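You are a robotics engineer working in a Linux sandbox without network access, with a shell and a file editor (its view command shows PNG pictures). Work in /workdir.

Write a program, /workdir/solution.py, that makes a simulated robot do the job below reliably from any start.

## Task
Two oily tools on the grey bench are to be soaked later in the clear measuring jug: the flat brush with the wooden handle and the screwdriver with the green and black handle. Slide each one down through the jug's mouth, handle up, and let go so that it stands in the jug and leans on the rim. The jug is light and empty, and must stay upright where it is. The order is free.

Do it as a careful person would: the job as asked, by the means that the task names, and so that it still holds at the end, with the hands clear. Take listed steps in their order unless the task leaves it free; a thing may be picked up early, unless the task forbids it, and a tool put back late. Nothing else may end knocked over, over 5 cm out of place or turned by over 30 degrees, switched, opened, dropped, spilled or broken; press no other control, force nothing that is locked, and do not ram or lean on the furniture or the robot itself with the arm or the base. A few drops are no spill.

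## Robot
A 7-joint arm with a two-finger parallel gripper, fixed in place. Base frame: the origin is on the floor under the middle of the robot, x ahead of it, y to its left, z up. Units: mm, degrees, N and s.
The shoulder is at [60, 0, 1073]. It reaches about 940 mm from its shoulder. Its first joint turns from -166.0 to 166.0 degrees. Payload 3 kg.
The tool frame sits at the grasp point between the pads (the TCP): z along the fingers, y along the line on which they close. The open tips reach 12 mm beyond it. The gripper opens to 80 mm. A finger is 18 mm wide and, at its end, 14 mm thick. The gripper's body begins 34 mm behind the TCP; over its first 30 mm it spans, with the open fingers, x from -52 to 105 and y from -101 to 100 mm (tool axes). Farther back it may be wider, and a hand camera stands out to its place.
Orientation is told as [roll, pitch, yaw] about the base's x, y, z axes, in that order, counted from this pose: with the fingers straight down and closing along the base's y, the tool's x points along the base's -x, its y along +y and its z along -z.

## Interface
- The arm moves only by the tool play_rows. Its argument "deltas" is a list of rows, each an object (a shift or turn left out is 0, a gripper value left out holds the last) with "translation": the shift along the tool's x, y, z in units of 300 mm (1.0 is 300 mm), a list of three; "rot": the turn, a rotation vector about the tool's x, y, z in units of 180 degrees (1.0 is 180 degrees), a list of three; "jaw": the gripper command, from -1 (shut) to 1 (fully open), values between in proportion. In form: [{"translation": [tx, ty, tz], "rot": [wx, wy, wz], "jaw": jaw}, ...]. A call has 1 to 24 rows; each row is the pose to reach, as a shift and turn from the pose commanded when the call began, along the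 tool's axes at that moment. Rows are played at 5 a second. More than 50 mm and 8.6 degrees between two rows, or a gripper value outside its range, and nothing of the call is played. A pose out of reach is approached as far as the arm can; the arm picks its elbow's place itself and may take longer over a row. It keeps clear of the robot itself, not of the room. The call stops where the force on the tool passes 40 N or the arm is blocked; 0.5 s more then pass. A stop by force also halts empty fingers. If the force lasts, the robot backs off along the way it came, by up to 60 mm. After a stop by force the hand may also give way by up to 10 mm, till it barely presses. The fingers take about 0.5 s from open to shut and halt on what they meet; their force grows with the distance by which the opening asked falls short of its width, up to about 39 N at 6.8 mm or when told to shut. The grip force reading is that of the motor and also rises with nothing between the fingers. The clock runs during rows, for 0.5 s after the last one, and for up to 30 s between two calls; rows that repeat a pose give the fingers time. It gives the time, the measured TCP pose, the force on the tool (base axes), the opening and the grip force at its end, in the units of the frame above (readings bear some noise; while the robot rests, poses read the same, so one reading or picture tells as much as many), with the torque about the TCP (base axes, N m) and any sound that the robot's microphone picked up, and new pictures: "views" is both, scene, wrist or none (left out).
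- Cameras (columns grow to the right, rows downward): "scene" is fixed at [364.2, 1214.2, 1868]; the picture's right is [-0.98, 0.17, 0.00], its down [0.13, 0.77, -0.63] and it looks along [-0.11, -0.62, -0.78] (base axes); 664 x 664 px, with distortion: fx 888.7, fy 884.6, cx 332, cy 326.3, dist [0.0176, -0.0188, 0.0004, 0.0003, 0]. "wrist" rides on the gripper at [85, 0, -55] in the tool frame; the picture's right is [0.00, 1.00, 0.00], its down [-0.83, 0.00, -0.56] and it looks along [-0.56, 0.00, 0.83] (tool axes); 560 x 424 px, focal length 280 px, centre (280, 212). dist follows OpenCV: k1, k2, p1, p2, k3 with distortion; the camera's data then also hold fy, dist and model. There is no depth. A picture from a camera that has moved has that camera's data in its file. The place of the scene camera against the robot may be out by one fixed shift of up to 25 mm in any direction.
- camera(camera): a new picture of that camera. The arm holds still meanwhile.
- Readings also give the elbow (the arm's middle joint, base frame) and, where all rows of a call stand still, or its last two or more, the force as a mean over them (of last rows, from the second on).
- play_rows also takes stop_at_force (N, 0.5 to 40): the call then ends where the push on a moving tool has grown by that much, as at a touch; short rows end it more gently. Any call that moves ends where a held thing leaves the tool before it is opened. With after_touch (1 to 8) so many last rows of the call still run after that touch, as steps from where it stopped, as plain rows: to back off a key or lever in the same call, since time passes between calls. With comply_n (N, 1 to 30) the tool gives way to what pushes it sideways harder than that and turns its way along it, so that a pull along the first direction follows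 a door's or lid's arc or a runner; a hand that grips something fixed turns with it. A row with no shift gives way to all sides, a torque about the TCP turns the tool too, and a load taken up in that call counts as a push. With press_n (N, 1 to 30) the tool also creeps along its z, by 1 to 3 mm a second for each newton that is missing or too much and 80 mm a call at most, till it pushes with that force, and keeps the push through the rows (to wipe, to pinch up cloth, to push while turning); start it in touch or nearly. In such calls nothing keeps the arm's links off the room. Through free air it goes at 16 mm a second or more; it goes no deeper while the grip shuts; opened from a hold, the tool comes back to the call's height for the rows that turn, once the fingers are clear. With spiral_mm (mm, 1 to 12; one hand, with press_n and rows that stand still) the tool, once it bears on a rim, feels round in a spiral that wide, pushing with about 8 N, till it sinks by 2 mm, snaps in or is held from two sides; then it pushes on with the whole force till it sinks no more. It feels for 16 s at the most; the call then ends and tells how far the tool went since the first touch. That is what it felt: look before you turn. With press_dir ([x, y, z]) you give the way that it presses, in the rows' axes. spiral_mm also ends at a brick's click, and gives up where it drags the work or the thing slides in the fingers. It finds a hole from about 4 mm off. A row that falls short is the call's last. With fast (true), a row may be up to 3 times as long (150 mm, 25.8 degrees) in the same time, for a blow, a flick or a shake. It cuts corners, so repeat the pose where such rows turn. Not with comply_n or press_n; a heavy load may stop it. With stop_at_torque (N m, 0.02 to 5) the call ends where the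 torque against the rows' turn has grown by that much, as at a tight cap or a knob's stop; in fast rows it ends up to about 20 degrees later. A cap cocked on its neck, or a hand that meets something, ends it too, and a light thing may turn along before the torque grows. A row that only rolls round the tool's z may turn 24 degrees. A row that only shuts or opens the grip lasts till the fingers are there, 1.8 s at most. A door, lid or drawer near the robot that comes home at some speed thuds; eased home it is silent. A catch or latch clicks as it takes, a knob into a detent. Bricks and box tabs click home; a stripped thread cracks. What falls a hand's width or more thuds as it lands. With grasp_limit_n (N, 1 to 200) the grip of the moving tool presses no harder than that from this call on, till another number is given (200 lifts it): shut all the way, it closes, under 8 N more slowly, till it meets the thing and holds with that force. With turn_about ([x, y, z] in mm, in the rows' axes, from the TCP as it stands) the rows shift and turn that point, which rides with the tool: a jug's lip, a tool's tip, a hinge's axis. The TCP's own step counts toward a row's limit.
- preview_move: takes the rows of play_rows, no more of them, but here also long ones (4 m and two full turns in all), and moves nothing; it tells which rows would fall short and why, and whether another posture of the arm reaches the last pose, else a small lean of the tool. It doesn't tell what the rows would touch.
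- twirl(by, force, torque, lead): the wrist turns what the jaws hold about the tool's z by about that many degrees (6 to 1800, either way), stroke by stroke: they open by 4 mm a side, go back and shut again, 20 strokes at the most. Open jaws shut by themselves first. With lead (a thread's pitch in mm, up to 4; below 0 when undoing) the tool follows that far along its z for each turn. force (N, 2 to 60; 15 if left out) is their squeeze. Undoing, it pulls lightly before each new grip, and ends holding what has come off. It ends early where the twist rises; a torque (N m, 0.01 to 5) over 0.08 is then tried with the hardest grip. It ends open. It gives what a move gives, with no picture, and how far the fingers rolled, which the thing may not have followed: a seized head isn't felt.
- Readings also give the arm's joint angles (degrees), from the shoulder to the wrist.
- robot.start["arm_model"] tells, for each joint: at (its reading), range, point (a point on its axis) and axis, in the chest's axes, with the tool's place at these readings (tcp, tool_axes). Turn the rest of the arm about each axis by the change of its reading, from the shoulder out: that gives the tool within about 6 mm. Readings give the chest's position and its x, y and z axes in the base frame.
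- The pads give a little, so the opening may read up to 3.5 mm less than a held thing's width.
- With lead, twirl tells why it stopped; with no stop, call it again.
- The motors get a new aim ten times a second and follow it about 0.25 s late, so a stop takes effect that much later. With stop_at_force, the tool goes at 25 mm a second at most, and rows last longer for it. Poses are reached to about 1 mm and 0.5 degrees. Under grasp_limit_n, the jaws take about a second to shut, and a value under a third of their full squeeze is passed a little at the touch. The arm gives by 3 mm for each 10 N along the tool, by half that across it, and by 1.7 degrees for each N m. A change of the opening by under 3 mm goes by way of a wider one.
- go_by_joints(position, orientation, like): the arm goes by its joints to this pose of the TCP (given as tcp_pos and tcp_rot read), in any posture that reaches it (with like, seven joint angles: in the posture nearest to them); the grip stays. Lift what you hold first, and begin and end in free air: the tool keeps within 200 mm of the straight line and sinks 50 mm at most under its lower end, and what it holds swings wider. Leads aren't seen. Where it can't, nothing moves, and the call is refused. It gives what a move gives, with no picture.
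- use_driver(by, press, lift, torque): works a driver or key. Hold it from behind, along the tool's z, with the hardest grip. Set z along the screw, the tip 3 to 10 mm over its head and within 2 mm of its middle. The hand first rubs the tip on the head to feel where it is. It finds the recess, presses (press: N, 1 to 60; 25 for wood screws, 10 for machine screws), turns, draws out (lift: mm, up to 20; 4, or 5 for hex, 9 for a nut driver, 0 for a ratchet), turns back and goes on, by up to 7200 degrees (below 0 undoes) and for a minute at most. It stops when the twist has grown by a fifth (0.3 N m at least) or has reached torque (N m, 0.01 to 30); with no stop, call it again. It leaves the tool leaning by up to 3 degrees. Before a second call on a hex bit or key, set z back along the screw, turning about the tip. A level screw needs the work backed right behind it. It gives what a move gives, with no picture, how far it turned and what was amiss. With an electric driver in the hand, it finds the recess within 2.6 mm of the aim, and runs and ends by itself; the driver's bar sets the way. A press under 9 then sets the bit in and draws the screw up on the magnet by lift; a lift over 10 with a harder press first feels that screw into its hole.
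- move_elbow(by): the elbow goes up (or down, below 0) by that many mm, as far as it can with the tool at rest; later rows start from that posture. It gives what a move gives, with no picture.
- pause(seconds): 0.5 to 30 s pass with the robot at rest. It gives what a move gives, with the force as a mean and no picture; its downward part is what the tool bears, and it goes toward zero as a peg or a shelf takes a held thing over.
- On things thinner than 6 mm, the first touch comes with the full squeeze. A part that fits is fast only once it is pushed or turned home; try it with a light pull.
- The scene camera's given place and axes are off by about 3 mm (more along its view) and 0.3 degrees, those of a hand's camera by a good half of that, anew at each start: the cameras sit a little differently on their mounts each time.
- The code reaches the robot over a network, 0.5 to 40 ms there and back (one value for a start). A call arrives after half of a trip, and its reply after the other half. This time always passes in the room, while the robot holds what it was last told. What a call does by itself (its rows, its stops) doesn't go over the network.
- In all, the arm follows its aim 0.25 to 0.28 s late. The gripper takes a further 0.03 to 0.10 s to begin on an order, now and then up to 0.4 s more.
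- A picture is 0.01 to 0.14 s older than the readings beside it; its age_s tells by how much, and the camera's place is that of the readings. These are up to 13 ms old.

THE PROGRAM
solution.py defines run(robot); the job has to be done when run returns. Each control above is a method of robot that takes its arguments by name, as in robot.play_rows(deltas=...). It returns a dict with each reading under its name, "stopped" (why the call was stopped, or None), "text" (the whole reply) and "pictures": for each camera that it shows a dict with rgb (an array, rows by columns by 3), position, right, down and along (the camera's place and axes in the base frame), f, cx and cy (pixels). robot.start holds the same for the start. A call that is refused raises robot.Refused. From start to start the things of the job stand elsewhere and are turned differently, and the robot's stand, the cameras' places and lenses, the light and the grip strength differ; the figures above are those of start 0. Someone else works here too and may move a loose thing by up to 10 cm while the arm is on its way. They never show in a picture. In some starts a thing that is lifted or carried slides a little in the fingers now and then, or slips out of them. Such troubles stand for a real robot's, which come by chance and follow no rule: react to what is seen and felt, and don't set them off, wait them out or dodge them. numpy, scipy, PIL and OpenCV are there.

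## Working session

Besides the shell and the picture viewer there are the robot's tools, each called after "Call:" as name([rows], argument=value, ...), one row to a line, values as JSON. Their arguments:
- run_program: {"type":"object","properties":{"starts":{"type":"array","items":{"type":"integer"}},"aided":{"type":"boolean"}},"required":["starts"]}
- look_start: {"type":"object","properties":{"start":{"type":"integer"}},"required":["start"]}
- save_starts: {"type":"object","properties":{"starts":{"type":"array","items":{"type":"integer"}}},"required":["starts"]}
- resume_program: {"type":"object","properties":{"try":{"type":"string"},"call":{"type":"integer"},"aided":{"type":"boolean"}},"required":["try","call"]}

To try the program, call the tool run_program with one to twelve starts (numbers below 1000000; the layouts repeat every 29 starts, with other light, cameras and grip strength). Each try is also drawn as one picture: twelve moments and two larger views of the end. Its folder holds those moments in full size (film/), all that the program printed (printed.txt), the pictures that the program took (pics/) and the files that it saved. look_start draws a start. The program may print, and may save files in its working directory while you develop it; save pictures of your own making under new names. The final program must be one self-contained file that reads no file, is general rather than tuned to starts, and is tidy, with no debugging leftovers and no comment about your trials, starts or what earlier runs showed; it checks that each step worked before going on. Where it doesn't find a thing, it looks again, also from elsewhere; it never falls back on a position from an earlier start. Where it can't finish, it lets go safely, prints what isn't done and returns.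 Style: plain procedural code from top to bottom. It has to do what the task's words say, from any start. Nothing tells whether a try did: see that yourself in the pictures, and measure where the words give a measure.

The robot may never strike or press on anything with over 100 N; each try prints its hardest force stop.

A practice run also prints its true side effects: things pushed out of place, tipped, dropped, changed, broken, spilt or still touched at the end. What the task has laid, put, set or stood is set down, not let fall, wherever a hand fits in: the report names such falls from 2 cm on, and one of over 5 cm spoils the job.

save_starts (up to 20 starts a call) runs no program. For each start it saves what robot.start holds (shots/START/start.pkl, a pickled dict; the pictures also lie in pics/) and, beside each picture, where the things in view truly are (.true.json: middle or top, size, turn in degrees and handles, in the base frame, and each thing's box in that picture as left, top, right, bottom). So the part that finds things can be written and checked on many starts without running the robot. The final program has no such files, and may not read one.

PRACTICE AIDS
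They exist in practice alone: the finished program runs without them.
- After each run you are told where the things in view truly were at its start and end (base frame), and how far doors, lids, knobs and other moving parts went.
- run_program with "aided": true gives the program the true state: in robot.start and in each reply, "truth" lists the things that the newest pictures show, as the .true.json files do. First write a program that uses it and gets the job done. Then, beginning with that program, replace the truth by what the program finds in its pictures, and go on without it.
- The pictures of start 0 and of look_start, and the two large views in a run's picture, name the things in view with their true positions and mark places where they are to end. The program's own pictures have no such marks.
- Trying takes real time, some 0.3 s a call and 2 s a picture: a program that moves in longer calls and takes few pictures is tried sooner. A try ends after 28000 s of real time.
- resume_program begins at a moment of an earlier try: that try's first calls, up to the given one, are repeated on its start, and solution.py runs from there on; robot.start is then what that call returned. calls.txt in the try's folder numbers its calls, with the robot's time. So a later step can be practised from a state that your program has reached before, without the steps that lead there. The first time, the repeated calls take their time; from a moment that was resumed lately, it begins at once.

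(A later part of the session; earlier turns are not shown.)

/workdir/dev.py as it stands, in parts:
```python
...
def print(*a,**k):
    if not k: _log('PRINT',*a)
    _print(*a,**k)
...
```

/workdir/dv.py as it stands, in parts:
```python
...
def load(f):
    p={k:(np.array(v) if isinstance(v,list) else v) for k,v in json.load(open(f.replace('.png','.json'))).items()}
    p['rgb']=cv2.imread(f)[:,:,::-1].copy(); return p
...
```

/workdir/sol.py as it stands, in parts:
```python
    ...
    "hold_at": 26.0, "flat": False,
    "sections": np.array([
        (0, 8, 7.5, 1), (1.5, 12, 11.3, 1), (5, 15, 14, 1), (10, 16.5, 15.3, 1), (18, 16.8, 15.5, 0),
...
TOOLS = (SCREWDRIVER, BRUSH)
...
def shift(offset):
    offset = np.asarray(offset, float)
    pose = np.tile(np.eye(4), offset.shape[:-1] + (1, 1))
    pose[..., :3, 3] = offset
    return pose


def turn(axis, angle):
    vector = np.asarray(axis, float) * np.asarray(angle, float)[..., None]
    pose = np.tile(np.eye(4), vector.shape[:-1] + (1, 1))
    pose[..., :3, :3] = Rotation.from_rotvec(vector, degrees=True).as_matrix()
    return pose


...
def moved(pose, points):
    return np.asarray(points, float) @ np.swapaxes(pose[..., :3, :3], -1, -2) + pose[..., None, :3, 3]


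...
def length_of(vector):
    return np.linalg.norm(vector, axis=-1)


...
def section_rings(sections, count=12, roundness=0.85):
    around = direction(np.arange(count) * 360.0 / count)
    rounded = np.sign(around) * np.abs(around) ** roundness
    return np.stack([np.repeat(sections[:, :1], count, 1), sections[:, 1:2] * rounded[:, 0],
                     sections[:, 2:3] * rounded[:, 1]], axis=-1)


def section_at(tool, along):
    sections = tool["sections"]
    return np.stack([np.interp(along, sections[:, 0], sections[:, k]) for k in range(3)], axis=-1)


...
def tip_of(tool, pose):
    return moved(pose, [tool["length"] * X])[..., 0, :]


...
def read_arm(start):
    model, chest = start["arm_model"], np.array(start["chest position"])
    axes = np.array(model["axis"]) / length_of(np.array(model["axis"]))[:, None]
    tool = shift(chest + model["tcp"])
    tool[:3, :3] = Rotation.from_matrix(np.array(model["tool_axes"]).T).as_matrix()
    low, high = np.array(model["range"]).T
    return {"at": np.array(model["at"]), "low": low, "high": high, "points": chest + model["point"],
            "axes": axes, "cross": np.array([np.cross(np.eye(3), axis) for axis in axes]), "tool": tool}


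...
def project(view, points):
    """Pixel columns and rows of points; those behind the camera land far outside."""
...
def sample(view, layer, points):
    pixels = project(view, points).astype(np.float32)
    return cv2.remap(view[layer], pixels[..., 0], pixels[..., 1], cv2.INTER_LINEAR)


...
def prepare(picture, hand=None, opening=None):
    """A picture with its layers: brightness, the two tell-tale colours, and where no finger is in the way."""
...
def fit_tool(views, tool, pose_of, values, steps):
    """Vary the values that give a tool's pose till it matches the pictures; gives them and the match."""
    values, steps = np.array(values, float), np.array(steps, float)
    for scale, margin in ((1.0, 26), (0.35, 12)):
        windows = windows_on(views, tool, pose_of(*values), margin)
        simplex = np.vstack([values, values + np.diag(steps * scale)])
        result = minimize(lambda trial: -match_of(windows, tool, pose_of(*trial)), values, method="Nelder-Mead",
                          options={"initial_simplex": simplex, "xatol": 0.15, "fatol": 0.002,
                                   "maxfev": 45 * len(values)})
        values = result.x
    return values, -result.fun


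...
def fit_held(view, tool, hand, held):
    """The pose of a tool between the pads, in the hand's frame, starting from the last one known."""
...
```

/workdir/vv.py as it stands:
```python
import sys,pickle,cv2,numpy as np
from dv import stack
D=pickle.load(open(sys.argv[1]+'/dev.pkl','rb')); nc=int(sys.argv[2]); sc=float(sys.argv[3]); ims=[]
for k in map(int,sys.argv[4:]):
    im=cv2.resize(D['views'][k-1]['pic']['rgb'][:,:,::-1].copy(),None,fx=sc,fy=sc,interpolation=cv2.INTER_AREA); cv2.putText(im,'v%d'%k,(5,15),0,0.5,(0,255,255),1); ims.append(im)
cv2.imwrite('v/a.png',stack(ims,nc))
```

```bash
cd /workdir && grep -n "held v4[0-9]\|plan" runs/012_start1/dev.txt | head -20 | cut -c1-170; python3 vv.py runs/012_start1 3 0.8 42 43 44 && cp v/a.png v/b.png; python3 vv.py runs/012_start8 3 0.8 47 48 55; python3 -c "
import cv2,numpy as np
cv2.imwrite('v/a.png',np.vstack([cv2.imread('v/b.png'),cv2.imread('v/a.png')]))"; cut -c1-170 runs/012_start9/dev.txt | head -120
```

```text
25: 84.7  plan 480 ('tip', [-26, -15, 5], 'lean 25 to 30', 'hand tilt 22', 'score 32.8', 'merit 13.2', 'room 5.3', 'ease 26.7') t0.4
54:192.5  plan 50 ('tip', [6, -10, 6], 'lean 13 to -60', 'hand tilt 63', 'score 26.5', 'merit 8.3', 'room 12.0', 'ease 40.1') t0.1
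55:198.8  held v41 0.92 gap 3.3 tilt 44.2 [26.6, -0.0, 4.4] err mid [-1.7, 2.1, -1.7] dir [1.8, -4.8]
56:202.1  held v42 0.91 gap 3.1 tilt 44.2 [26.8, -0.0, 4.5] err mid [-1.4, 2.5, -1.8] dir [2.0, -4.5]
57:206.0  held v43 0.91 gap 4.7 tilt 44.8 [26.0, -0.0, 4.0] err mid [-1.3, 2.3, -2.3] dir [1.8, -5.2]
58:209.9  held v44 0.69 gap 49.9 tilt 59.5 [23.4, 0.0, 3.9] err mid [3.7, 1.5, -23.2] dir [1.0, -19.4]
59:217.2  held v45 0.92 gap 48.5 tilt 45.3 [25.8, -0.0, 3.6] err mid [-0.9, 2.4, -2.2] dir [2.1, -5.8]
62:224.9  plan 50 ('tip', [6, -10, 6], 'lean 13 to -60', 'hand tilt 61', 'score 26.7', 'merit 8.3', 'room 12.0', 'ease 39.8') t0.1
63:231.6  held v48 0.92 gap 0.7 tilt 45.4 [26.0, -0.0, 4.1] err mid [-1.5, 1.8, -1.5] dir [1.4, -5.0]
64:234.9  held v49 0.92 gap 2.0 tilt 44.5 [26.8, -0.0, 4.5] err mid [-2.0, 2.4, -0.6] dir [1.8, -3.5]
70:257.9  plan 50 ('tip', [6, -10, 6], 'lean 13 to -60', 'hand tilt 61', 'score 26.8', 'merit 8.3', 'room 12.0', 'ease 39.7') t0.1
78:290.8  plan 50 ('tip', [6, -10, 6], 'lean 13 to -60', 'hand tilt 58', 'score 27.3', 'merit 8.3', 'room 12.0', 'ease 39.1') t0.1
98:380.8  plan 50 ('tip', [6, -10, 6], 'lean 13 to -60', 'hand tilt 63', 'score 26.5', 'merit 8.3', 'room 12.0', 'ease 40.1') t0.1
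106:412.7  plan 50 ('tip', [6, -10, 6], 'lean 13 to -60', 'hand tilt 62', 'score 26.7', 'merit 8.3', 'room 12.0', 'ease 39.9') t0.1
114:445.1  plan 50 ('tip', [6, -10, 6], 'lean 13 to -60', 'hand tilt 61', 'score 26.8', 'merit 8.3', 'room 12.0', 'ease 39.7') t0.1
122:477.7  plan 50 ('tip', [6, -10, 6], 'lean 13 to -60', 'hand tilt 59', 'score 27.1', 'merit 8.3', 'room 12.0', 'ease 39.2') t0.1
143:567.4  plan 50 ('tip', [6, -10, 6], 'lean 13 to -60', 'hand tilt 63', 'score 26.5', 'merit 8.3', 'room 12.0', 'ease 40.1') t0.1
145:573.5  plan 50 ('tip', [6, -10, 6], 'lean 13 to -60', 'hand tilt 61', 'score 26.9', 'merit 8.3', 'room 12.0', 'ease 39.6') t0.1
153:602.0  plan 50 ('tip', [6, -10, 6], 'lean 13 to -60', 'hand tilt 61', 'score 26.8', 'merit 8.3', 'room 12.0', 'ease 39.7') t0.1
161:635.3  plan 50 ('tip', [6, -10, 6], 'lean 13 to -60', 'hand tilt 61', 'score 26.8', 'merit 8.3', 'room 12.0', 'ease 39.9') t0.1
  0.0  lying screwdriver 0.84 ([521, -81], 87) err mid [-12.8, -4.2, -3.4] dir [-0.9, -3.5]
  0.0  lying brush 0.95 ([557, 466], 12) err mid [-1.2, -3.5, 0.5] dir [0.5, 0.0]
  0.0  jug v0 n1 0.32 [336, 353] 155 err [-2.3, -6.8] 4
  9.7    slide short 2.9 [34, -2, 0, 122, 13, 81, 30]
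  9.7 survey [336, 353] v4 t3.7
  9.7  jug v4 n4 0.41 [340, 361] 150 err [1.7, 1.2] -1
 22.9 survey [525, -9] v8 t3.4
 22.9  lying screwdriver 0.83 ([520, -69], 87) err mid [-1.4, -1.5, -2.7] dir [-0.7, -3.5]
 22.9  grips [32.8, 31.4, 27.4, 21.3, 25.3, 13.5] t2.2
 22.9  DRAG ([446, -27], 87, '54.0') t1.0
 22.9 take screwdriver [13.4, 3.8, 10.4] z [0.31, -0.33, -0.89] D
 37.9  hover v9 0.85 gap 2.2 err mid [-3.2, -0.9, -2.8] dir [-0.3, -3.5]
 42.0  holding w 25.1
 48.9 open; tip [115.4, -184.0, 8.8]
 63.8    slide short 2.6 [-8, -21, 5, 143, 23, 74, 48]
 67.1 survey [449, 45] v13 t4.7
 67.1  lying screwdriver 0.82 ([455, -25], 87) err mid [-2.0, 0.1, -2.8] dir [1.2, -3.5]
 67.1  grips [32.5, 31.4, 25.0, 21.3, 25.5, 13.1] t2.5
 67.1 take screwdriver [26.0, 0.0, 0.0] z [0.55, -0.0, -0.83] D
 81.2  hover v14 0.82 gap 0.4 err mid [-2.4, 0.2, -2.8] dir [1.1, -3.5]
 84.0    slide short 2.7 [-9, 25, 4, 144, 68, 30, 23]
 85.3  holding w 31.7
 85.3  held v15 0.94 gap 3.8 tilt 32.3 [27.3, -0.0, 0.1] err mid [-3.8, -1.9, -3.4] dir [-1.4, -1.5]
 88.9  held v16 0.94 gap 0.8 tilt 32.5 [27.3, -0.0, 0.3] err mid [-3.0, -2.2, -3.8] dir [-1.5, -2.5]
 91.8    posture off [33, 2, 2, 120, 28, 58, 80] [15, 2, 21, 120, 28, 58, 81]
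 95.2 survey [340, 361] v18 t0.2
 95.2  jug v18 n2 0.28 [340, 360] 155 err [1.7, 0.2] 4
 95.2  plan 480 ('tip', [-8, -29, 5], 'lean 25 to 75', 'hand tilt 32', 'score 31.2', 'merit 13.2', 'room 4.1', 'ease 23.5') t0.3
100.9  held v19 0.90 gap 2.5 tilt 31.5 [28.4, 0.0, 2.0] err mid [-3.9, -1.8, -4.4] dir [-1.2, -1.7]
104.5  held v20 0.90 gap 2.3 tilt 31.5 [28.3, 0.0, 1.8] err mid [-4.6, -1.6, -3.6] dir [-1.5, -0.3]
108.6  held v21 0.91 gap 1.5 tilt 32.2 [27.9, 0.0, 1.4] err mid [-4.1, -1.2, -5.3] dir [-1.0, -2.1]
112.8  held v22 0.90 gap 1.6 tilt 32.2 [28.1, 0.0, 1.5] err mid [-3.8, -1.2, -4.4] dir [-1.0, -1.1]
116.2    stop 66 play_rows stopped in row 14: the force on the tool changed by as much as was asked; the commanded pose now lies on the r [0.1, -0.2, 0.3]
116.2    slide short 9.2 [48, 8, 13, 142, 93, 6, -105]
116.2 open; tip [-8.5, -28.5, 6.4]
128.3    slide short 2.6 [64, -6, 9, 126, -17, 77, -41]
131.4    slide short 2.7 [62, -10, -2, 131, -22, 73, -51]
131.4 survey [340, 360] v26 t3.6
131.4  jug v26 n4 0.39 [338, 360] 150 err [-0.3, 0.2] -1
131.4  standing screwdriver 0.90 tip [-4, -40, 1] lean 29 to 79 err mid [0.1, 0.4, -7.2] dir [0.3, -5.3] t0.3
145.0 survey [674, 491] v30 t4.0
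145.0  lying brush 0.96 ([554, 468], 12) err mid [-4.1, -0.5, 0.5] dir [0.2, 0.0]
145.0  grips [29.9, 26.9, 20.3, 18.6, 16.8, 17.5, 12.8] t1.2
145.0 take brush [30.0, 0.0, 6.4] z [0.17, -0.0, -0.98] D
157.7    slide short 2.8 [41, 47, 1, 95, -12, 30, -140]
157.7  hover v31 0.96 gap 0.6 err mid [-3.5, -0.2, 0.5] dir [0.2, 0.0]
160.5    slide short 2.5 [42, 52, 1, 92, -13, 28, -139]
161.8  holding w 30.1
161.8  held v32 0.98 gap 5.0 tilt 11.5 [26.5, -0.0, 5.0] err mid [-2.6, 0.5, -1.6] dir [0.4, -2.7]
165.5  held v33 0.98 gap 3.6 tilt 12.4 [26.9, -0.0, 5.5] err mid [-3.1, -0.0, -3.2] dir [0.4, -2.9]
170.4 survey [338, 360] v35 t0.3
170.4  jug v35 n2 0.20 [339, 359] 150 err [0.7, -0.8] -1
170.4  plan 58 ('tip', [12, 0, 6], 'lean 13 to -0', 'hand tilt 93', 'score 18.6', 'merit 5.5', 'room 12.0', 'ease 34.4') t0.0
179.0  held v36 0.93 gap 10.3 tilt 13.4 [29.0, 0.0, 8.8] err mid [-5.6, 0.9, -7.9] dir [0.9, -3.7]
179.0  plan 58 ('tip', [12, 0, 6], 'lean 13 to -0', 'hand tilt 91', 'score 18.9', 'merit 5.5', 'room 12.0', 'ease 35.0') t0.0
180.7  held v37 0.95 gap 0.8 tilt 13.2 [28.7, 0.0, 8.5] err mid [-5.5, 0.2, -7.3] dir [0.1, -3.6]
184.0  held v38 0.95 gap 0.4 tilt 13.5 [28.7, 0.0, 8.6] err mid [-5.5, 0.4, -7.5] dir [0.1, -4.0]
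184.0    JUG MOVED [326.0, 367.0, 802.0] [330.0, 364.0, 802.0] 151.0 156.0 0
188.0  held v39 0.91 gap 0.8 tilt 13.5 [29.5, 0.0, 9.2] err mid [-6.1, 0.9, -8.2] dir [0.6, -3.8]
192.0    slide short 3.0 [23, 53, 8, 81, 37, 128, -148]
192.0  held v40 0.87 gap 260.7 tilt 70.3 [36.4, -0.0, -19.0] err mid [81.1, 0.5, -67.3] dir [0.1, -56.5]
199.4  held v41 0.89 gap 75.8 tilt 88.6 [25.4, -0.0, -25.6] err mid [60.7, 1.0, -57.7] dir [0.7, -56.1]
209.8 survey [339, 359] v43 t0.4
209.8  jug v43 n2 0.21 [342, 358] 155 err [-0.8, 0.1] -1
209.8  plan 58 ('tip', [-12, 3, 6], 'lean 13 to 165', 'hand tilt 10', 'score 31.8', 'merit 8.3', 'room 12.0', 'ease 23.1') t0.1
214.9  held v44 0.92 gap 188.1 tilt 22.6 [29.7, -0.0, 1.2] err mid [-5.6, 0.0, -13.0] dir [0.4, -12.9]
214.9  plan 58 ('tip', [12, 0, 6], 'lean 13 to -0', 'hand tilt 82', 'score 20.5', 'merit 5.5', 'room 12.0', 'ease 40.0') t0.1
219.3  held v45 0.93 gap 22.2 tilt 13.3 [29.4, 0.0, 9.9] err mid [-5.9, 0.7, -7.1] dir [0.7, -2.4]
219.3  plan 58 ('tip', [12, 0, 6], 'lean 13 to -0', 'hand tilt 91', 'score 18.9', 'merit 5.5', 'room 12.0', 'ease 34.6') t0.0
221.5  held v46 0.95 gap 3.5 tilt 14.7 [29.0, 0.0, 8.6] err mid [-5.3, 1.0, -8.4] dir [0.9, -4.3]
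224.8  held v47 0.94 gap 3.1 tilt 14.5 [29.5, 0.0, 8.9] err mid [-5.7, 0.6, -8.7] dir [-0.2, -4.4]
224.8    JUG MOVED [330.0, 364.0, 802.0] [332.0, 363.0, 802.0] 156.0 158.0 0
228.8  held v48 0.94 gap 3.2 tilt 14.5 [29.3, 0.0, 8.9] err mid [-5.9, 0.3, -8.4] dir [0.1, -4.2]
232.9  held v49 0.86 gap 259.6 tilt 71.8 [33.3, -0.0, -17.4] err mid [81.0, 0.8, -69.1] dir [0.9, -56.8]
240.3  held v50 0.89 gap 91.1 tilt 81.2 [19.5, -0.0, -17.7] err mid [56.0, 0.6, -61.4] dir [0.6, -54.3]
250.7 survey [342, 358] v52 t0.4
250.7  jug v52 n2 0.20 [344, 357] 160 err [-1.1, 0.4] 1
250.7  plan 58 ('tip', [-12, 3, 6], 'lean 13 to 165', 'hand tilt 3', 'score 31.9', 'merit 8.3', 'room 12.0', 'ease 24.1') t0.1
255.9  held v53 0.97 gap 199.4 tilt 14.0 [25.2, 0.0, 5.9] err mid [-1.7, 0.5, -3.9] dir [0.7, -3.2]
255.9  plan 58 ('tip', [12, 0, 6], 'lean 13 to -0', 'hand tilt 91', 'score 19.0', 'merit 5.5', 'room 12.0', 'ease 34.6') t0.0
261.5  held v54 0.90 gap 6.6 tilt 15.0 [28.3, 0.0, 8.1] err mid [-4.9, 0.4, -7.9] dir [-0.2, -4.0]
264.9  held v55 0.94 gap 1.0 tilt 14.6 [28.8, 0.0, 8.8] err mid [-5.2, 0.4, -7.0] dir [-0.1, -3.4]
268.9  held v56 0.93 gap 0.9 tilt 14.7 [28.6, 0.0, 8.3] err mid [-5.3, 0.7, -6.9] dir [0.0, -3.3]
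272.8  held v57 0.87 gap 253.9 tilt 69.8 [40.1, -0.0, -22.2] err mid [77.3, 0.5, -64.5] dir [0.8, -56.5]
275.7    slide short 2.7 [22, 46, 9, 80, 39, 132, -144]
280.3  held v58 0.89 gap 125.7 tilt 67.4 [14.1, -0.0, -5.3] err mid [43.1, 0.6, -62.7] dir [0.2, -48.2]
290.7    slide short 3.2 [59, 6, 0, 112, -22, 75, -53]
290.7 survey [344, 357] v60 t0.4
290.7  jug v60 n2 0.22 [346, 357] 165 err [-1.3, -0.1] 4
290.7  plan 58 ('tip', [-12, 3, 6], 'lean 13 to 165', 'hand tilt 11', 'score 31.8', 'merit 8.3', 'room 12.0', 'ease 28.4') t0.1
295.2  held v61 0.98 gap 167.6 tilt 14.6 [27.1, 0.0, 6.0] err mid [-3.5, 1.0, -4.3] dir [0.6, -3.3]
295.2  plan 58 ('tip', [12, 0, 6], 'lean 13 to -0', 'hand tilt 90', 'score 19.1', 'merit 5.5', 'room 12.0', 'ease 34.9') t0.0
300.7  held v62 0.95 gap 3.9 tilt 15.2 [27.8, 0.0, 7.7] err mid [-4.9, 1.2, -6.3] dir [1.0, -3.7]
304.0  held v63 0.93 gap 4.3 tilt 15.2 [28.4, 0.0, 8.2] err mid [-5.4, 0.4, -6.9] dir [0.5, -3.5]
308.1  held v64 0.91 gap 2.9 tilt 16.0 [28.4, 0.0, 8.5] err mid [-5.6, 0.9, -7.2] dir [1.0, -3.6]
312.1    slide short 2.6 [24, 53, 8, 80, 37, 128, -149]
312.1  held v65 0.86 gap 253.5 tilt 71.8 [35.7, -0.0, -19.7] err mid [76.9, 0.9, -66.9] dir [1.0, -56.9]
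319.5 PRINT Trouble: the brush did not go into the jug.
319.5 PRINT Trouble: there is no clear way for the arm.
319.5 PRINT Trouble: there is no clear way for the arm.
319.5 PRINT Trouble: there is no clear way for the arm.
319.5 PRINT Trouble: there is no clear way for the arm.
319.5 PRINT Trouble: there is no clear way for the arm.
319.5 PRINT Trouble: there is no clear way for the arm.
319.5 PRINT Trouble: there is no clear way for the arm.
319.5 PRINT Trouble: there is no clear way for the arm.
319.5 cpu 75
```

View /workdir/v/a.png

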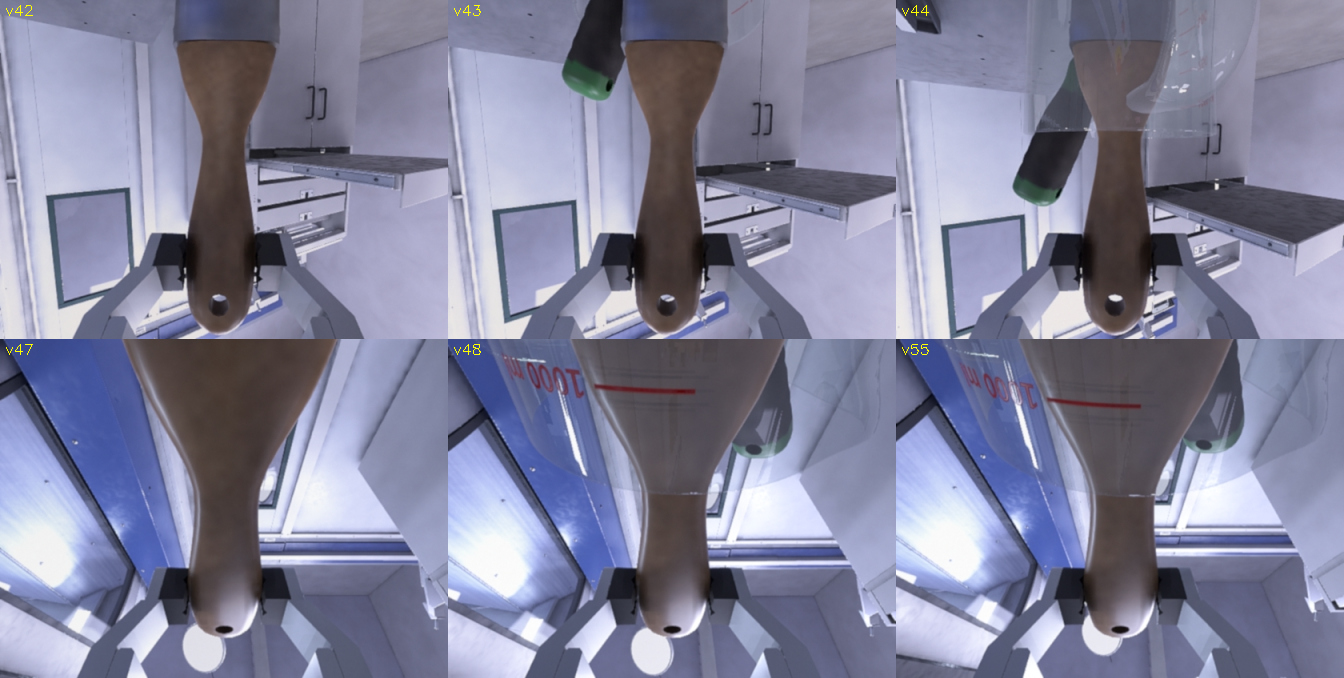

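```bash
cd /workdir && cat > t_held.py <<'E'
import sys,pickle,glob
from sol import *
N={'screwdriver':'cross screwdriver','brush':'chip brush'}
for run in sys.argv[1:]:
    D=pickle.load(open(run+'/dev.pkl','rb')); print(run); last=None
    for k,d in enumerate(D['views']):
        if not d['holding']: last=None; continue
        t=d['truth'].get(N[d['holding']])
        if not t: continue
        if last is None and run==sys.argv[1]: print(t)
        H=np.linalg.inv(d['hand']); c=moved(H,[t['centre']])[0]; h=moved(H,[t['handles'][0]])[0]
        print('  v%d'%(k+1),d['holding'][:5],'c',c.round(1),'h',h.round(1),'tilt %.1f'%np.degrees(np.arctan2((c-h)[2],(c-h)[0])),'g',(H[:3,:3]@-Z).round(2),'w',d['opening']) ; last=1
E
python3 t_held.py runs/012_start2 runs/012_start5 runs/012_start9 | cut -c1-330 | head -75
```

```text
runs/012_start2
{'name': 'cross screwdriver', 'centre': [429.0, -35.0, 745.0], 'size': [204.0, 34.0, 31.0], 'yaw': -78.0, 'tilt': 3, 'foot_top_z': [729.0, 762.0], 'handles': [[417.0, 20.0, 745.0]]}
  v10 screw c [55.6  1.9 50.8] h [12.5  0.6 14.7] tilt 39.9 g [-0.64  0.01  0.77] w 32.5
{'name': 'cross screwdriver', 'centre': [432.0, -17.0, 745.0], 'size': [204.0, 34.0, 31.0], 'yaw': -75.0, 'tilt': 3, 'foot_top_z': [728.0, 763.0], 'handles': [[417.0, 37.0, 745.0]]}
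  v20 screw c [58.   1.2 49.6] h [14.9  0.  13.7] tilt 39.8 g [-0.64 -0.    0.77] w 32.5
  v21 screw c [58.3  1.4 49.5] h [15.5  0.6 13.4] tilt 40.1 g [-0.64 -0.    0.76] w 32.5
  v22 screw c [57.4  1.4 50.2] h [14.5  0.2 14.3] tilt 39.9 g [-0.41 -0.    0.91] w 32.1
  v23 screw c [57.8  1.6 50.6] h [15.   0.5 14.8] tilt 39.9 g [-0.41  0.    0.91] w 32.1
  v24 screw c [58.1  1.6 50. ] h [14.5  0.8 14.6] tilt 39.0 g [0.37 0.   0.93] w 32.1
  v25 screw c [58.3  1.3 50.3] h [14.7  0.1 13.8] tilt 39.9 g [ 0.37 -0.    0.93] w 32.1
  v26 screw c [57.9  1.6 50.9] h [14.5  0.1 14.4] tilt 40.0 g [0.37 0.   0.93] w 32.1
  v27 screw c [58.3  1.2 50. ] h [14.6  0.4 14.6] tilt 38.9 g [0.37 0.   0.93] w 32.1
{'name': 'chip brush', 'centre': [480.0, 629.0, 738.0], 'size': [220.0, 51.0, 17.0], 'yaw': -30.0, 'tilt': 1, 'foot_top_z': [730.0, 747.0], 'handles': [[424.0, 661.0, 738.0]]}
  v51 brush c [58.9  2.2 60.8] h [ 9.5  0.7 19.4] tilt 39.9 g [-0.64  0.    0.77] w 30.0
{'name': 'chip brush', 'centre': [473.0, 629.0, 738.0], 'size': [220.0, 51.0, 17.0], 'yaw': -29.0, 'tilt': 0, 'foot_top_z': [730.0, 747.0], 'handles': [[417.0, 659.0, 738.0]]}
  v61 brush c [57.4  1.8 59.4] h [ 8.6  0.7 18.7] tilt 39.9 g [-0.64 -0.    0.77] w 30.1
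{'name': 'chip brush', 'centre': [472.0, 630.0, 738.0], 'size': [220.0, 51.0, 17.0], 'yaw': -29.0, 'tilt': 1, 'foot_top_z': [730.0, 747.0], 'handles': [[416.0, 661.0, 738.0]]}
  v71 brush c [57.5  0.9 59. ] h [ 8.7  0.4 17.6] tilt 40.3 g [-0.65  0.01  0.76] w 30.3
  v72 brush c [58.5  0.9 59.6] h [ 8.5  0.1 17.5] tilt 40.1 g [-0.64  0.01  0.76] w 30.3
  v73 brush c [58.3  0.5 59.5] h [ 8.8  0.3 17.6] tilt 40.2 g [-0.41 -0.    0.91] w 30.3
  v74 brush c [57.8  0.2 59. ] h [ 8.7  0.4 18.4] tilt 39.6 g [-0.41 -0.    0.91] w 30.3
  v75 brush c [54.8 -0.2 62.4] h [ 7.5  0.1 18.5] tilt 42.9 g [ 0.57 -0.    0.82] w 30.3
  v76 brush c [55.   0.8 63.2] h [ 7.8 -0.2 19.2] tilt 43.0 g [ 0.51 -0.    0.86] w 30.3
  v77 brush c [51.9 -0.2 66.9] h [ 7.6  0.4 19.9] tilt 46.6 g [0.51 0.01 0.86] w 30.3
  v78 brush c [52.  -0.5 66.5] h [ 7.3 -0.1 20.2] tilt 45.9 g [ 0.47 -0.    0.88] w 30.3
  v79 brush c [51.7  0.  66.4] h [ 8.1  0.  19.5] tilt 47.1 g [ 0.47 -0.    0.88] w 30.3
runs/012_start5
  v15 screw c [59.4 -1.2 52.8] h [16.5 -0.  16.9] tilt 39.9 g [-0.64  0.    0.77] w 32.6
  v16 screw c [59.9 -1.4 52.4] h [15.6  0.2 16.7] tilt 38.9 g [-0.64  0.    0.77] w 32.6
  v17 screw c [59.9 -1.3 52.3] h [16.3  0.2 16.1] tilt 39.7 g [-0.41 -0.    0.91] w 32.6
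  v18 screw c [60.1 -1.1 52.6] h [16.1 -0.5 16.3] tilt 39.5 g [-0.41 -0.    0.91] w 32.6
  v19 screw c [59.6 -1.1 52.2] h [16.   0.4 16.9] tilt 39.0 g [0.37 0.   0.93] w 32.6
  v20 screw c [59.5 -0.6 52.1] h [16.3 -0.3 16.6] tilt 39.4 g [0.37 0.   0.93] w 32.6
  v21 screw c [59.6 -1.3 53.1] h [15.7 -0.6 16.6] tilt 39.8 g [ 0.4  -0.01  0.92] w 32.6
  v22 screw c [59.5 -1.1 52.2] h [16.5 -0.3 16.7] tilt 39.5 g [0.41 0.   0.91] w 32.6
  v37 brush c [58.6  0.5 60.7] h [ 8.8  0.2 19.2] tilt 39.8 g [-0.64  0.    0.77] w 30.4
  v55 brush c [60.3 -0.7 59.5] h [10.7  0.5 18.1] tilt 39.9 g [-0.64  0.    0.77] w 30.3
  v56 brush c [59.9 -0.9 59.1] h [10.3 -0.4 18.6] tilt 39.2 g [-0.64 -0.    0.76] w 30.3
  v57 brush c [60.3 -0.7 59. ] h [10.1 -0.4 18.8] tilt 38.7 g [-0.41 -0.    0.91] w 30.3
  v58 brush c [60.5 -0.3 59.6] h [10.7 -0.  18.4] tilt 39.6 g [-0.41 -0.    0.91] w 30.3
  v59 brush c [59.9 -0.6 59.5] h [10.4 -0.  18.3] tilt 39.7 g [ 0.57 -0.01  0.82] w 30.3
  v60 brush c [59.9 -0.8 58.7] h [ 9.8 -0.9 18.3] tilt 38.8 g [ 0.54 -0.    0.84] w 30.3
  v61 brush c [59.6 -0.6 59.4] h [10.2 -0.3 18.5] tilt 39.6 g [ 0.54 -0.    0.84] w 30.3
  v62 brush c [59.2 -0.5 59.4] h [10.4 -0.3 18.1] tilt 40.2 g [0.54 0.01 0.84] w 30.3
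runs/012_start9
  v15 screw c [68.1 -1.9 39.2] h [19.1 -0.4 10. ] tilt 30.8 g [-0.5  -0.    0.87] w 31.7
  v16 screw c [67.4 -2.2 38.8] h [18.9 -0.7 10.8] tilt 30.0 g [-0.5   0.    0.87] w 31.7
  v17 screw c [68.1 -0.8 39.2] h [18.6 -0.2 10.4] tilt 30.2 g [-0.41 -0.01  0.91] w 31.7
  v18 screw c [68.2 -1.4 38.3] h [19.1 -0.2 10.8] tilt 29.3 g [-0.41  0.    0.91] w 31.7
  v19 screw c [67.3 -1.8 38.4] h [18.9 -0.6 10.8] tilt 29.7 g [ 0.53 -0.    0.85] w 31.7
  v20 screw c [67.7 -1.6 39.4] h [19.7 -0.1 10.4] tilt 31.1 g [0.53 0.   0.85] w 31.7
  v21 screw c [68.3 -1.2 38.3] h [19.2 -0.2 10. ] tilt 30.0 g [0.53 0.   0.85] w 31.7
  v22 screw c [67.3 -1.2 38.9] h [19.2 -0.2  9.9] tilt 31.1 g [ 0.53 -0.    0.85] w 31.7
  v32 brush c [83.6  0.5 20.5] h [20.1  0.  10.6] tilt 8.8 g [-0.17 -0.    0.99] w 30.1
  v33 brush c [83.6 -0.  20.8] h [20.2 -0.5 10.2] tilt 9.5 g [-0.17 -0.    0.99] w 30.1
  v34 brush c [83.9  1.1 20.9] h [20.8 -0.  10.4] tilt 9.4 g [-0.41  0.    0.91] w 30.1
  v35 brush c [84.2  0.3 20.8] h [19.7  0.1 10.5] tilt 9.1 g [-0.41 -0.    0.91] w 30.1
  v36 brush c [84.1  0.9 21. ] h [20.4 -0.2 10.2] tilt 9.6 g [ 1.    0.   -0.05] w 30.1
  v37 brush c [84.3  0.2 21. ] h [21.   0.1 10.4] tilt 9.6 g [ 1.    0.   -0.02] w 30.1
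  v38 brush c [84.1  0.4 21.3] h [20.8  0.3 10.7] tilt 9.5 g [ 1.    0.   -0.02] w 30.1
  v39 brush c [83.9  0.9 21.1] h [20.7  0.2 10.4] tilt 9.6 g [ 1.   -0.01 -0.02] w 30.1
  v40 brush c [83.8  0.5 22.1] h [20.5  0.4 10.6] tilt 10.3 g [ 1.    0.   -0.02] w 30.1
  v41 brush c [83.8  1.  21.9] h [20.5  0.3 10.3] tilt 10.4 g [ 1.   -0.   -0.02] w 30.1
  v42 brush c [83.3  0.6 22.3] h [20.3  0.3 10.5] tilt 10.7 g [-0.41 -0.    0.91] w 30.1
  v43 brush c [83.3  0.8 22.2] h [20.4  0.4 10.4] tilt 10.7 g [-0.41 -0.    0.91] w 30.1
  v44 brush c [83.8  0.  22.1] h [20.4 -0.4 11.5] tilt 9.5 g [-0.18 -0.    0.98] w 30.1
  v45 brush c [83.5  0.7 22.6] h [20.6 -0.2 10.5] tilt 10.9 g [ 0.99 -0.    0.14] w 30.1
  v46 brush c [83.4  1.  22.2] h [20.1  0.  10.5] tilt 10.5 g [ 1.    0.   -0.02] w 30.1
  v47 brush c [83.4  0.6 21.8] h [20.1  0.8 10.5] tilt 10.1 g [ 1.   -0.   -0.03] w 30.1
  v48 brush c [83.7  0.3 22.3] h [20.4  0.2 10.7] tilt 10.4 g [ 1.    0.   -0.02] w 30.1
  v49 brush c [83.5  0.8 22.9] h [20.3 -0.2 11.3] tilt 10.4 g [ 1.    0.   -0.02] w 30.1
  v50 brush c [83.5  0.6 22. ] h [20.3 -0.  11.1] tilt 9.7 g [ 1.   -0.   -0.02] w 30.1
  v51 brush c [83.5  1.1 22.9] h [20.6  0.6 11.1] tilt 10.7 g [-0.41  0.    0.91] w 30.1
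  v52 brush c [83.5  0.8 23.2] h [20.5  0.3 11.3] tilt 10.7 g [-0.41  0.    0.91] w 30.1
  v53 brush c [83.5  0.5 22.9] h [20.7 -0.2 10.9] tilt 10.8 g [-0.05  0.    1.  ] w 30.1
```

```bash
cd /workdir && cat > t_held2.py <<'E'
import sys,pickle,glob,time
from sol import *
N={'screwdriver':'cross screwdriver','brush':'chip brush'}
T={t['name']:t for t in TOOLS}
def trackA(view,tool,hand,seen,sunk=False):
    def pose_of(swung,slid,aside,askew,s=0): return turn(Y,swung)@shift(aside*Y)@turn(Z,askew)@seen@shift(slid*X+s*Z)
    v,m=fit_tool([view],tool,lambda *t:hand@pose_of(*t),np.zeros(4+sunk),(4,3,1.5,1.5,3)[:4+sunk])
    return pose_of(v[0],v[1],0,0,*v[4:]),m
E={}
for run in sys.argv[1:]:
    D=pickle.load(open(run+'/dev.pkl','rb')); ref=None
    for k,d in enumerate(D['views']):
        if not d['holding']: ref=None; continue
        tool=T[d['holding']]; t=d['truth'].get(N[d['holding']])
        if not t: continue
        H=np.linalg.inv(d['hand']); c=moved(H,[t['centre']])[0]
        v=prepare(d['pic'],d['hand'],d['opening'])
        if ref is None:
            ref,m=fit_held(v,tool,d['hand'],d['held']); c0=c; held=d['held']; continue
        if t['foot_top_z'][0]<760 and t['tilt']>30: continue
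        ang=np.degrees(np.arctan2(c[2],c[0])-np.arctan2(c0[2],c0[0]))
        true=tip_of(tool,turn(Y,-ang)@held)
        out=[]
        for name,f in (('A',lambda:trackA(v,tool,d['hand'],ref)),('A3',lambda:trackA(v,tool,d['hand'],ref,True))):
            p,m=f(); est=p@np.linalg.inv(ref)@held
            e=held[:3,:3].T@(tip_of(tool,est)-true); E.setdefault((name,tool['name']),[]).append(e); out.append('%s %.2f %s'%(name,m,e[[0,2]].round(1)))
        if '-v' in run or max(abs(e))>6: print(run[-6:],k+1,tool['name'][:5],'%.1f'%ang,*out)
for k,e in E.items(): e=np.array(e); print(k,len(e),'rms',np.sqrt((e**2).mean(0)).round(1),'max',np.abs(e).max(0).round(1))
E
python3 t_held2.py runs/011_start0 runs/012_start* | tail -30
```

```text
start1 140 brush 0.3 A 0.92 [ 1.1 -6.6] A3 0.92 [ 1.2 -7.6]
start1 141 brush -0.2 A 0.91 [ 1.5 -9.3] A3 0.91 [ 1.5 -8.1]
start1 160 brush -0.1 A 0.93 [ 1.  -7.3] A3 0.93 [ 0.9 -6.2]
start1 167 brush 0.5 A 0.92 [ 0.8 -6.9] A3 0.92 [ 0.7 -6.1]
start1 172 brush 1.5 A 0.91 [ 0.9 -6.3] A3 0.91 [ 0.8 -6.2]
start1 194 brush 0.0 A 0.93 [ 1.3 -8.9] A3 0.93 [ 1.3 -9.2]
start1 195 brush -0.4 A 0.93 [ 1.3 -9. ] A3 0.93 [ 1.2 -9.8]
start1 196 brush -0.2 A 0.92 [ 1.8 -9.3] A3 0.92 [ 1.6 -7.9]
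start1 198 brush -0.3 A 0.93 [ 1.5 -9.3] A3 0.93 [ 1.5 -9.6]
start1 201 brush -0.0 A 0.92 [ 1.4 -9.1] A3 0.92 [ 1.2 -7.7]
start1 202 brush 0.1 A 0.93 [ 1.8 -9.5] A3 0.93 [  1.9 -10.2]
start1 203 brush 0.3 A 0.92 [ 1.9 -8.5] A3 0.92 [ 1.8 -8.3]
start1 205 brush 0.3 A 0.92 [ 1.4 -7.9] A3 0.92 [ 1.1 -6.2]
start1 208 brush 0.2 A 0.93 [ 1.3 -8.2] A3 0.92 [ 1.3 -7.8]
start1 209 brush 0.1 A 0.91 [ 1.8 -8.6] A3 0.91 [ 1.8 -9.7]
start1 210 brush 0.4 A 0.91 [ 1.8 -6.8] A3 0.91 [ 1.9 -7.6]
start1 212 brush -0.1 A 0.93 [ 1.6 -9. ] A3 0.93 [  1.7 -10. ]
start1 215 brush 0.1 A 0.91 [ 1.3 -8.5] A3 0.91 [ 1.1 -7.4]
start1 216 brush 0.4 A 0.92 [ 1.7 -7.5] A3 0.92 [ 1.8 -8.3]
start1 217 brush 0.5 A 0.91 [ 2.1 -8.8] A3 0.91 [ 2.  -9.3]
start2 77 brush 6.4 A 0.90 [ 2.  -1.2] A3 0.90 [ 2.2 -6.7]
start2 78 brush 6.2 A 0.92 [ 1.7 -2.5] A3 0.92 [ 2.2 -7.5]
start5 59 brush 0.2 A 0.93 [ 0.6 -4.8] A3 0.93 [ 1.1 -6.1]
start5 60 brush -0.2 A 0.94 [ 0.6 -6.6] A3 0.94 [ 0.9 -8.2]
start8 59 brush 1.2 A 0.92 [ 1.8 -0.2] A3 0.92 [-0.3 -7.8]
start9 58 brush 1.5 A 0.94 [ 0.6 -0.9] A3 0.94 [-3.3 -9.4]
('A', 'screwdriver') 36 rms [0.5 0.  2.7] max [1.3 0.  6.4]
('A3', 'screwdriver') 36 rms [0.6 0.  2.6] max [1.5 0.  5.4]
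('A', 'brush') 199 rms [1.  0.  4.9] max [2.1 0.  9.6]
('A3', 'brush') 199 rms [1.  0.  5.2] max [ 3.3  0.  10.5]
```

```bash
cd /workdir && cat > t_held3.py <<'E'
import sys,pickle,glob,time
from sol import *
N={'screwdriver':'cross screwdriver','brush':'chip brush'}
T={t['name']:t for t in TOOLS}
def contours(view,tool,pose):
    sections=tool['sections']
    along=np.union1d(np.arange(0,tool['length'],1.0),sections[:,0])
    mesh=section_rings(section_at(tool,along),72)
    onwards,around=np.gradient(mesh,along,axis=0),np.roll(mesh,-1,1)-np.roll(mesh,1,1)
    normals=np.cross(around,onwards); normals/=length_of(normals)[...,None]
    sight=moved(np.linalg.inv(pose),[view['position']])-mesh
    facing=(normals*sight).sum(-1)/length_of(sight)
    rim=(facing>0)&((np.roll(facing,1,1)<=0)|(np.roll(facing,-1,1)<=0))
    rim[1:]|=(facing[1:]>0)&(facing[:-1]<=0)
    seams=np.isin(along,sections[1:,0][np.diff(sections[:,3])!=0])[:,None]&(facing>0.3)
    groups=[]
    for sel,tang in ((rim&(along[:,None]>12),np.cross(normals,sight)),(rim&(along[:,None]<=12),np.cross(normals,sight)),(seams,around)):
        p=mesh[sel]; t=tang[sel]; t=t/length_of(t)[:,None]
        q=moved(pose,p); ok=sample(view,'open',q[None])[0]>0.99
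        d=project(view,moved(pose,p+t))-project(view,q); d/=length_of(d)[:,None]+1e-9
        groups.append((p[ok],d[ok][:,::-1]*[1,-1]))
    return groups
def edge_fit(view,tool,hand,held,free):
    def pose_of(swung,slid,aside,askew,s=0): return turn(Y,swung)@shift(aside*Y)@turn(Z,askew)@held@shift(slid*X+s*Z)
    vals=np.zeros(4+free)
    img=np.log(view['rgb'].astype(np.float32)+20)
    for blur in (3,1.2):
        g=cv2.GaussianBlur(img,(0,0),blur); view['dx']=cv2.Sobel(g,-1,1,0)*blur/8; view['dy']=cv2.Sobel(g,-1,0,1)*blur/8
        groups=[g for g in contours(view,tool,hand@pose_of(*vals)) if len(g[0])>5]
        def cost(v):
            s=0
            for p,n in groups:
                q=moved(hand@pose_of(*v),p)[None]
                a=length_of(sample(view,'dx',q)[0]*n[:,:1]+sample(view,'dy',q)[0]*n[:,1:])
                s+=np.mean(a/(a+CAP))
            return -s/len(groups)
        r=minimize(cost,vals,method='Nelder-Mead',options={'initial_simplex':np.vstack([vals,vals+np.diag(np.array((2,1.5,1,1,1.5))[:4+free]*blur/3)]),'xatol':0.05,'fatol':1e-4,'maxfev':300}); vals=r.x
    return pose_of(*vals),-r.fun
CAP=0.15
if __name__=='__main__':
  E={}
  for run in sys.argv[1:]:
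    D=pickle.load(open(run+'/dev.pkl','rb')); ref=None
    for k,d in enumerate(D['views']):
        if not d['holding']: ref=None; continue
        tool=T[d['holding']]; t=d['truth'].get(N[d['holding']])
        if not t: continue
        H=np.linalg.inv(d['hand']); c=moved(H,[t['centre']])[0]
        v=prepare(d['pic'],d['hand'],d['opening'])
        if ref is None:
            ref0,m=fit_held(v,tool,d['hand'],d['held']); c0=c; held=d['held']
            ref,m=edge_fit(v,tool,d['hand'],ref0,1)
            h=moved(H,[t['handles'][0]])[0]
            print(run[-6:],k+1,tool['name'][:5],'REF %.2f'%m,'abs mid',(ref[:3,:3].T@(moved(ref,[tool['length']/2*X])[0]-c)).round(1),'tilt %.1f vs %.1f'%(np.degrees(np.arcsin(ref[2,0])),np.degrees(np.arcsin(held[2,0]))))
            continue
        if t['foot_top_z'][0]<760 and t['tilt']>30 or (k%3 and 'start1' in run): continue
        ang=np.degrees(np.arctan2(c[2],c[0])-np.arctan2(c0[2],c0[0]))
        true=tip_of(tool,turn(Y,-ang)@held)
        out=[]; t0=time.time()
        for name,f in (('B',lambda:edge_fit(v,tool,d['hand'],turn(Y,-ang+2)@ref,0)),('B3',lambda:edge_fit(v,tool,d['hand'],turn(Y,-ang+2)@ref,1))):
            p,m=f(); est=p@np.linalg.inv(ref)@held
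            e=held[:3,:3].T@(tip_of(tool,est)-true); E.setdefault((name,tool['name']),[]).append(e); out.append('%s %.2f %s'%(name,m,e[[0,2]].round(1)))
        if max(abs(e))>4.5: print(run[-6:],k+1,tool['name'][:5],'%.1f'%ang,*out,'t%.2f'%(time.time()-t0))
  for k,e in E.items(): e=np.array(e); print(k,len(e),'rms',np.sqrt((e**2).mean(0)).round(1),'max',np.abs(e).max(0).round(1))
E
python3 t_held3.py runs/011_start0 runs/012_start* | tail -60
```

```text
start1 46 brush 0.5 B 0.40 [-1.4 20. ] B3 0.41 [ 0.1 15.8] t0.19
start1 52 brush 0.4 B 0.48 [ 0.9 -6.9] B3 0.50 [-2.2  5.8] t0.15
start1 55 brush 1.2 B 0.47 [ 1.1 -5. ] B3 0.49 [-1.8  6.9] t0.18
start1 64 brush 2.5 B 0.39 [ 0.8 16.4] B3 0.39 [ 0.8 16.4] t0.14
start1 75 brush REF 0.53 abs mid [-1.9  2.2  1. ] tilt 43.5 vs 40.0
start1 79 brush -0.1 B 0.49 [ 1.5 -6.3] B3 0.50 [-1.4  5.2] t0.20
start1 97 brush 0.2 B 0.50 [ 1.6 -4.5] B3 0.50 [-1.4  6.8] t0.17
start1 113 brush REF 0.53 abs mid [-1.6  2.2  0.5] tilt 44.1 vs 40.0
start1 118 brush 0.1 B 0.36 [ 0.6 15. ] B3 0.36 [ 0.6 14.8] t0.18
start1 127 brush -0.2 B 0.38 [ 0.1 17.1] B3 0.49 [-1.2  5.6] t0.18
start1 136 brush 0.0 B 0.48 [ 1.7 -4.8] B3 0.50 [-1.5  7.2] t0.20
start1 139 brush 0.3 B 0.48 [ 1.7 -4.5] B3 0.50 [-1.5  7.7] t0.19
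start1 152 brush REF 0.53 abs mid [-2.5  2.1  0.8] tilt 43.5 vs 40.0
start1 154 brush 0.3 B 0.46 [ 0.3 -3.3] B3 0.48 [-2.2  6.8] t0.23
start1 157 brush 0.4 B 0.47 [ 1.3 -4.9] B3 0.50 [-2.1  8.1] t0.19
start1 160 brush -0.1 B 0.36 [ 0.7 11.7] B3 0.50 [-1.6  5.1] t0.18
start1 163 brush 1.1 B 0.48 [ 1.2 -4.4] B3 0.50 [-1.6  7.1] t0.22
start1 172 brush 1.5 B 0.38 [ 0.6 15.7] B3 0.39 [ 1.2 14.9] t0.14
start1 178 brush 2.7 B 0.37 [ 1.3 12.3] B3 0.51 [-1.   5.8] t0.21
start1 190 brush REF 0.53 abs mid [-2.8  2.2  0.7] tilt 43.6 vs 40.0
start1 196 brush -0.2 B 0.49 [ 1.9 -4.5] B3 0.50 [-0.6  5. ] t0.19
start1 205 brush 0.3 B 0.49 [ 1.8 -5.1] B3 0.50 [-1.   6.7] t0.19
start1 208 brush 0.2 B 0.49 [ 1.7 -5.3] B3 0.50 [-0.8  5.2] t0.16
start2 10 screw REF 0.44 abs mid [-1.2  2.2 -1.4] tilt 38.9 vs 43.5
start2 20 screw REF 0.47 abs mid [-1.3  1.8 -1.1] tilt 38.9 vs 43.5
start2 51 brush REF 0.56 abs mid [-0.2  1.8 -1.7] tilt 43.7 vs 40.0
start2 61 brush REF 0.55 abs mid [ 0.2  0.9 -1.9] tilt 43.8 vs 40.0
start2 71 brush REF 0.56 abs mid [ 0.3  1.7 -1.4] tilt 43.9 vs 40.0
start2 77 brush 6.4 B 0.54 [1.2 3.4] B3 0.54 [0.8 6.1] t0.16
start2 78 brush 6.2 B 0.56 [1.3 2.1] B3 0.56 [0.7 5.4] t0.15
start4 211 screw REF 0.44 abs mid [-4.3 -1.6 -8.4] tilt 21.3 vs 23.5
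start5 15 screw REF 0.46 abs mid [-3.6  0.3 -2.5] tilt 40.5 vs 43.5
start5 21 screw 0.1 B 0.52 [ 0.7 -4.8] B3 0.55 [-0.5  5.2] t0.15
start5 37 brush REF 0.51 abs mid [-2.1 -0.2 -0.5] tilt 43.7 vs 40.0
start5 55 brush REF 0.52 abs mid [-2.4 -0.7 -0.4] tilt 43.5 vs 40.0
start5 57 brush -0.2 B 0.29 [-1.4 18.6] B3 0.29 [-0.9 16.8] t0.17
start5 59 brush 0.2 B 0.30 [ 0.8 14.5] B3 0.29 [ 0.7 14.8] t0.14
start5 60 brush -0.2 B 0.30 [ 0.8 13. ] B3 0.30 [ 0.4 13.8] t0.13
start5 61 brush 0.2 B 0.32 [ 1.1 16.1] B3 0.32 [ 0.8 17. ] t0.14
start8 24 screw REF 0.46 abs mid [-1.5 -1.6  6.4] tilt 40.5 vs 43.5
start8 27 screw 0.5 B 0.47 [0.2 3.8] B3 0.49 [-0.3  4.6] t0.17
start8 41 brush REF 0.51 abs mid [-2.1 -1.1 -2.7] tilt 1.8 vs -0.0
start8 46 brush 0.7 B 0.54 [2.3 3.1] B3 0.51 [0.4 6.7] t0.13
start8 54 brush 0.6 B 0.52 [1.4 6.7] B3 0.53 [0.8 6.2] t0.10
start8 68 brush 0.9 B 0.50 [1.2 7.8] B3 0.50 [0.9 7.4] t0.12
start9 15 screw REF 0.45 abs mid [-3.3 -1.1 -3.9] tilt 32.6 vs 33.5
start9 16 screw -0.0 B 0.48 [-0.1  0.1] B3 0.48 [-0.3  4.5] t0.15
start9 32 brush REF 0.51 abs mid [-3.4  0.1 -5.6] tilt 13.6 vs 10.0
start9 42 brush 1.2 B 0.44 [0.2 5. ] B3 0.44 [0.3 5.5] t0.13
start9 43 brush 1.2 B 0.45 [0.3 6.5] B3 0.45 [0.4 6.5] t0.10
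start9 51 brush 1.6 B 0.44 [0.2 4.4] B3 0.44 [0.1 4.6] t0.13
start9 52 brush 1.7 B 0.44 [0.3 4.3] B3 0.44 [0.5 5.6] t0.10
start9 58 brush 1.5 B 0.62 [1.  1.7] B3 0.64 [-1.6 -6.2] t0.13
start9 59 brush 2.5 B 0.44 [0.2 5.5] B3 0.44 [0.5 6.8] t0.10
start9 60 brush 1.9 B 0.45 [0.2 3.1] B3 0.45 [0.5 4.8] t0.11
start9 61 brush 2.0 B 0.42 [0.8 0.8] B3 0.41 [0.9 8.7] t0.13
('B', 'screwdriver') 32 rms [0.7 1.  5.9] max [ 1.4  2.2 13.1]
('B3', 'screwdriver') 32 rms [0.5 1.2 3.4] max [1.1 3.7 6.7]
('B', 'brush') 118 rms [1.3 0.8 7. ] max [ 2.8  1.8 20. ]
('B3', 'brush') 118 rms [0.9 0.9 6.6] max [ 2.2  2.1 17. ]
```

```bash
cd /workdir && cat > t_held2.py <<'E'
import sys,pickle,glob,time
from sol import *
import sol
N={'screwdriver':'cross screwdriver','brush':'chip brush'}
T={t['name']:t for t in TOOLS}
def track(view,tool,hand,seen,slide,rows=False):
    def pose_of(swung,aside,askew,slim,slid=0): return turn(Y,swung)@shift(aside*Y)@turn(Z,askew)@seen@shift(slid*X)@np.diag([1,1+slim/100,1,1])
    v,m=fit_tool([view],tool,lambda *t:hand@pose_of(*t),np.zeros(4+slide),(4,1.5,1.5,6,3)[:4+slide])
    return pose_of(v[0],0,0,0,*v[4:]),m
E={}
for run in sys.argv[1:]:
    D=pickle.load(open(run+'/dev.pkl','rb')); ref=None
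    for k,d in enumerate(D['views']):
        if not d['holding']: ref=None; continue
        tool=T[d['holding']]; t=d['truth'].get(N[d['holding']])
        if not t: continue
        H=np.linalg.inv(d['hand']); c=moved(H,[t['centre']])[0]
        v=prepare(d['pic'],d['hand'],d['opening'])
        if ref is None:
            ref0,m=fit_held(v,tool,d['hand'],d['held']); c0=c; held=d['held']; refs=[track(v,tool,d['hand'],ref0,s)[0] for s in (0,1)]; ref=1; continue
        if t['foot_top_z'][0]<760 and t['tilt']>30 or (k%3 and 'start1' in run): continue
        ang=np.degrees(np.arctan2(c[2],c[0])-np.arctan2(c0[2],c0[0]))
        true=tip_of(tool,turn(Y,-ang)@held)
        out=[]
        for s in (0,1):
            p,m=track(v,tool,d['hand'],refs[s],s); est=p@np.linalg.inv(refs[s])@held
            e=held[:3,:3].T@(tip_of(tool,est)-true); E.setdefault((s,tool['name']),[]).append(e); out.append('%s %.2f %s'%(s,m,e[[0,2]].round(1)))
        if max(abs(e))>6: print(run[-6:],k+1,tool['name'][:5],'%.1f'%ang,*out)
for k,e in E.items(): e=np.array(e); print(k,len(e),'rms',np.sqrt((e**2).mean(0)).round(1),'max',np.abs(e).max(0).round(1))
E
python3 t_held2.py runs/011_start0 runs/012_start* | tail -14
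```

```text
start9 47 brush 0.9 0 0.94 [0.2 5.7] 1 0.94 [-0.3 10.8]
start9 48 brush 1.2 0 0.94 [0.3 9.5] 1 0.94 [-0.6  9.1]
start9 50 brush 1.0 0 0.95 [0.2 5.9] 1 0.95 [-0.9  7.5]
start9 54 brush 1.4 0 0.90 [ 0.3 12.6] 1 0.91 [-0.9 11.3]
start9 55 brush 2.0 0 0.94 [0.4 7.8] 1 0.94 [-0.4 12.8]
start9 56 brush 1.9 0 0.93 [0.4 8.7] 1 0.94 [-0.8 10.5]
start9 58 brush 1.5 0 0.94 [0.3 6.6] 1 0.95 [-0.3  9.6]
start9 62 brush 2.4 0 0.95 [ 0.5 10.9] 1 0.95 [-0.5 10. ]
start9 63 brush 2.2 0 0.94 [0.3 5.6] 1 0.94 [-0.7 11.5]
start9 64 brush 3.0 0 0.92 [ 0.7 13.7] 1 0.92 [-0.8 11.1]
(0, 'screwdriver') 32 rms [0.  0.  2.5] max [0.1 0.  6.7]
(1, 'screwdriver') 32 rms [0.5 0.  1.4] max [1.3 0.  3.1]
(0, 'brush') 118 rms [0.2 0.  4.6] max [ 0.7  0.  17.8]
(1, 'brush') 118 rms [0.8 0.  6. ] max [ 2.2  0.  17.8]
```

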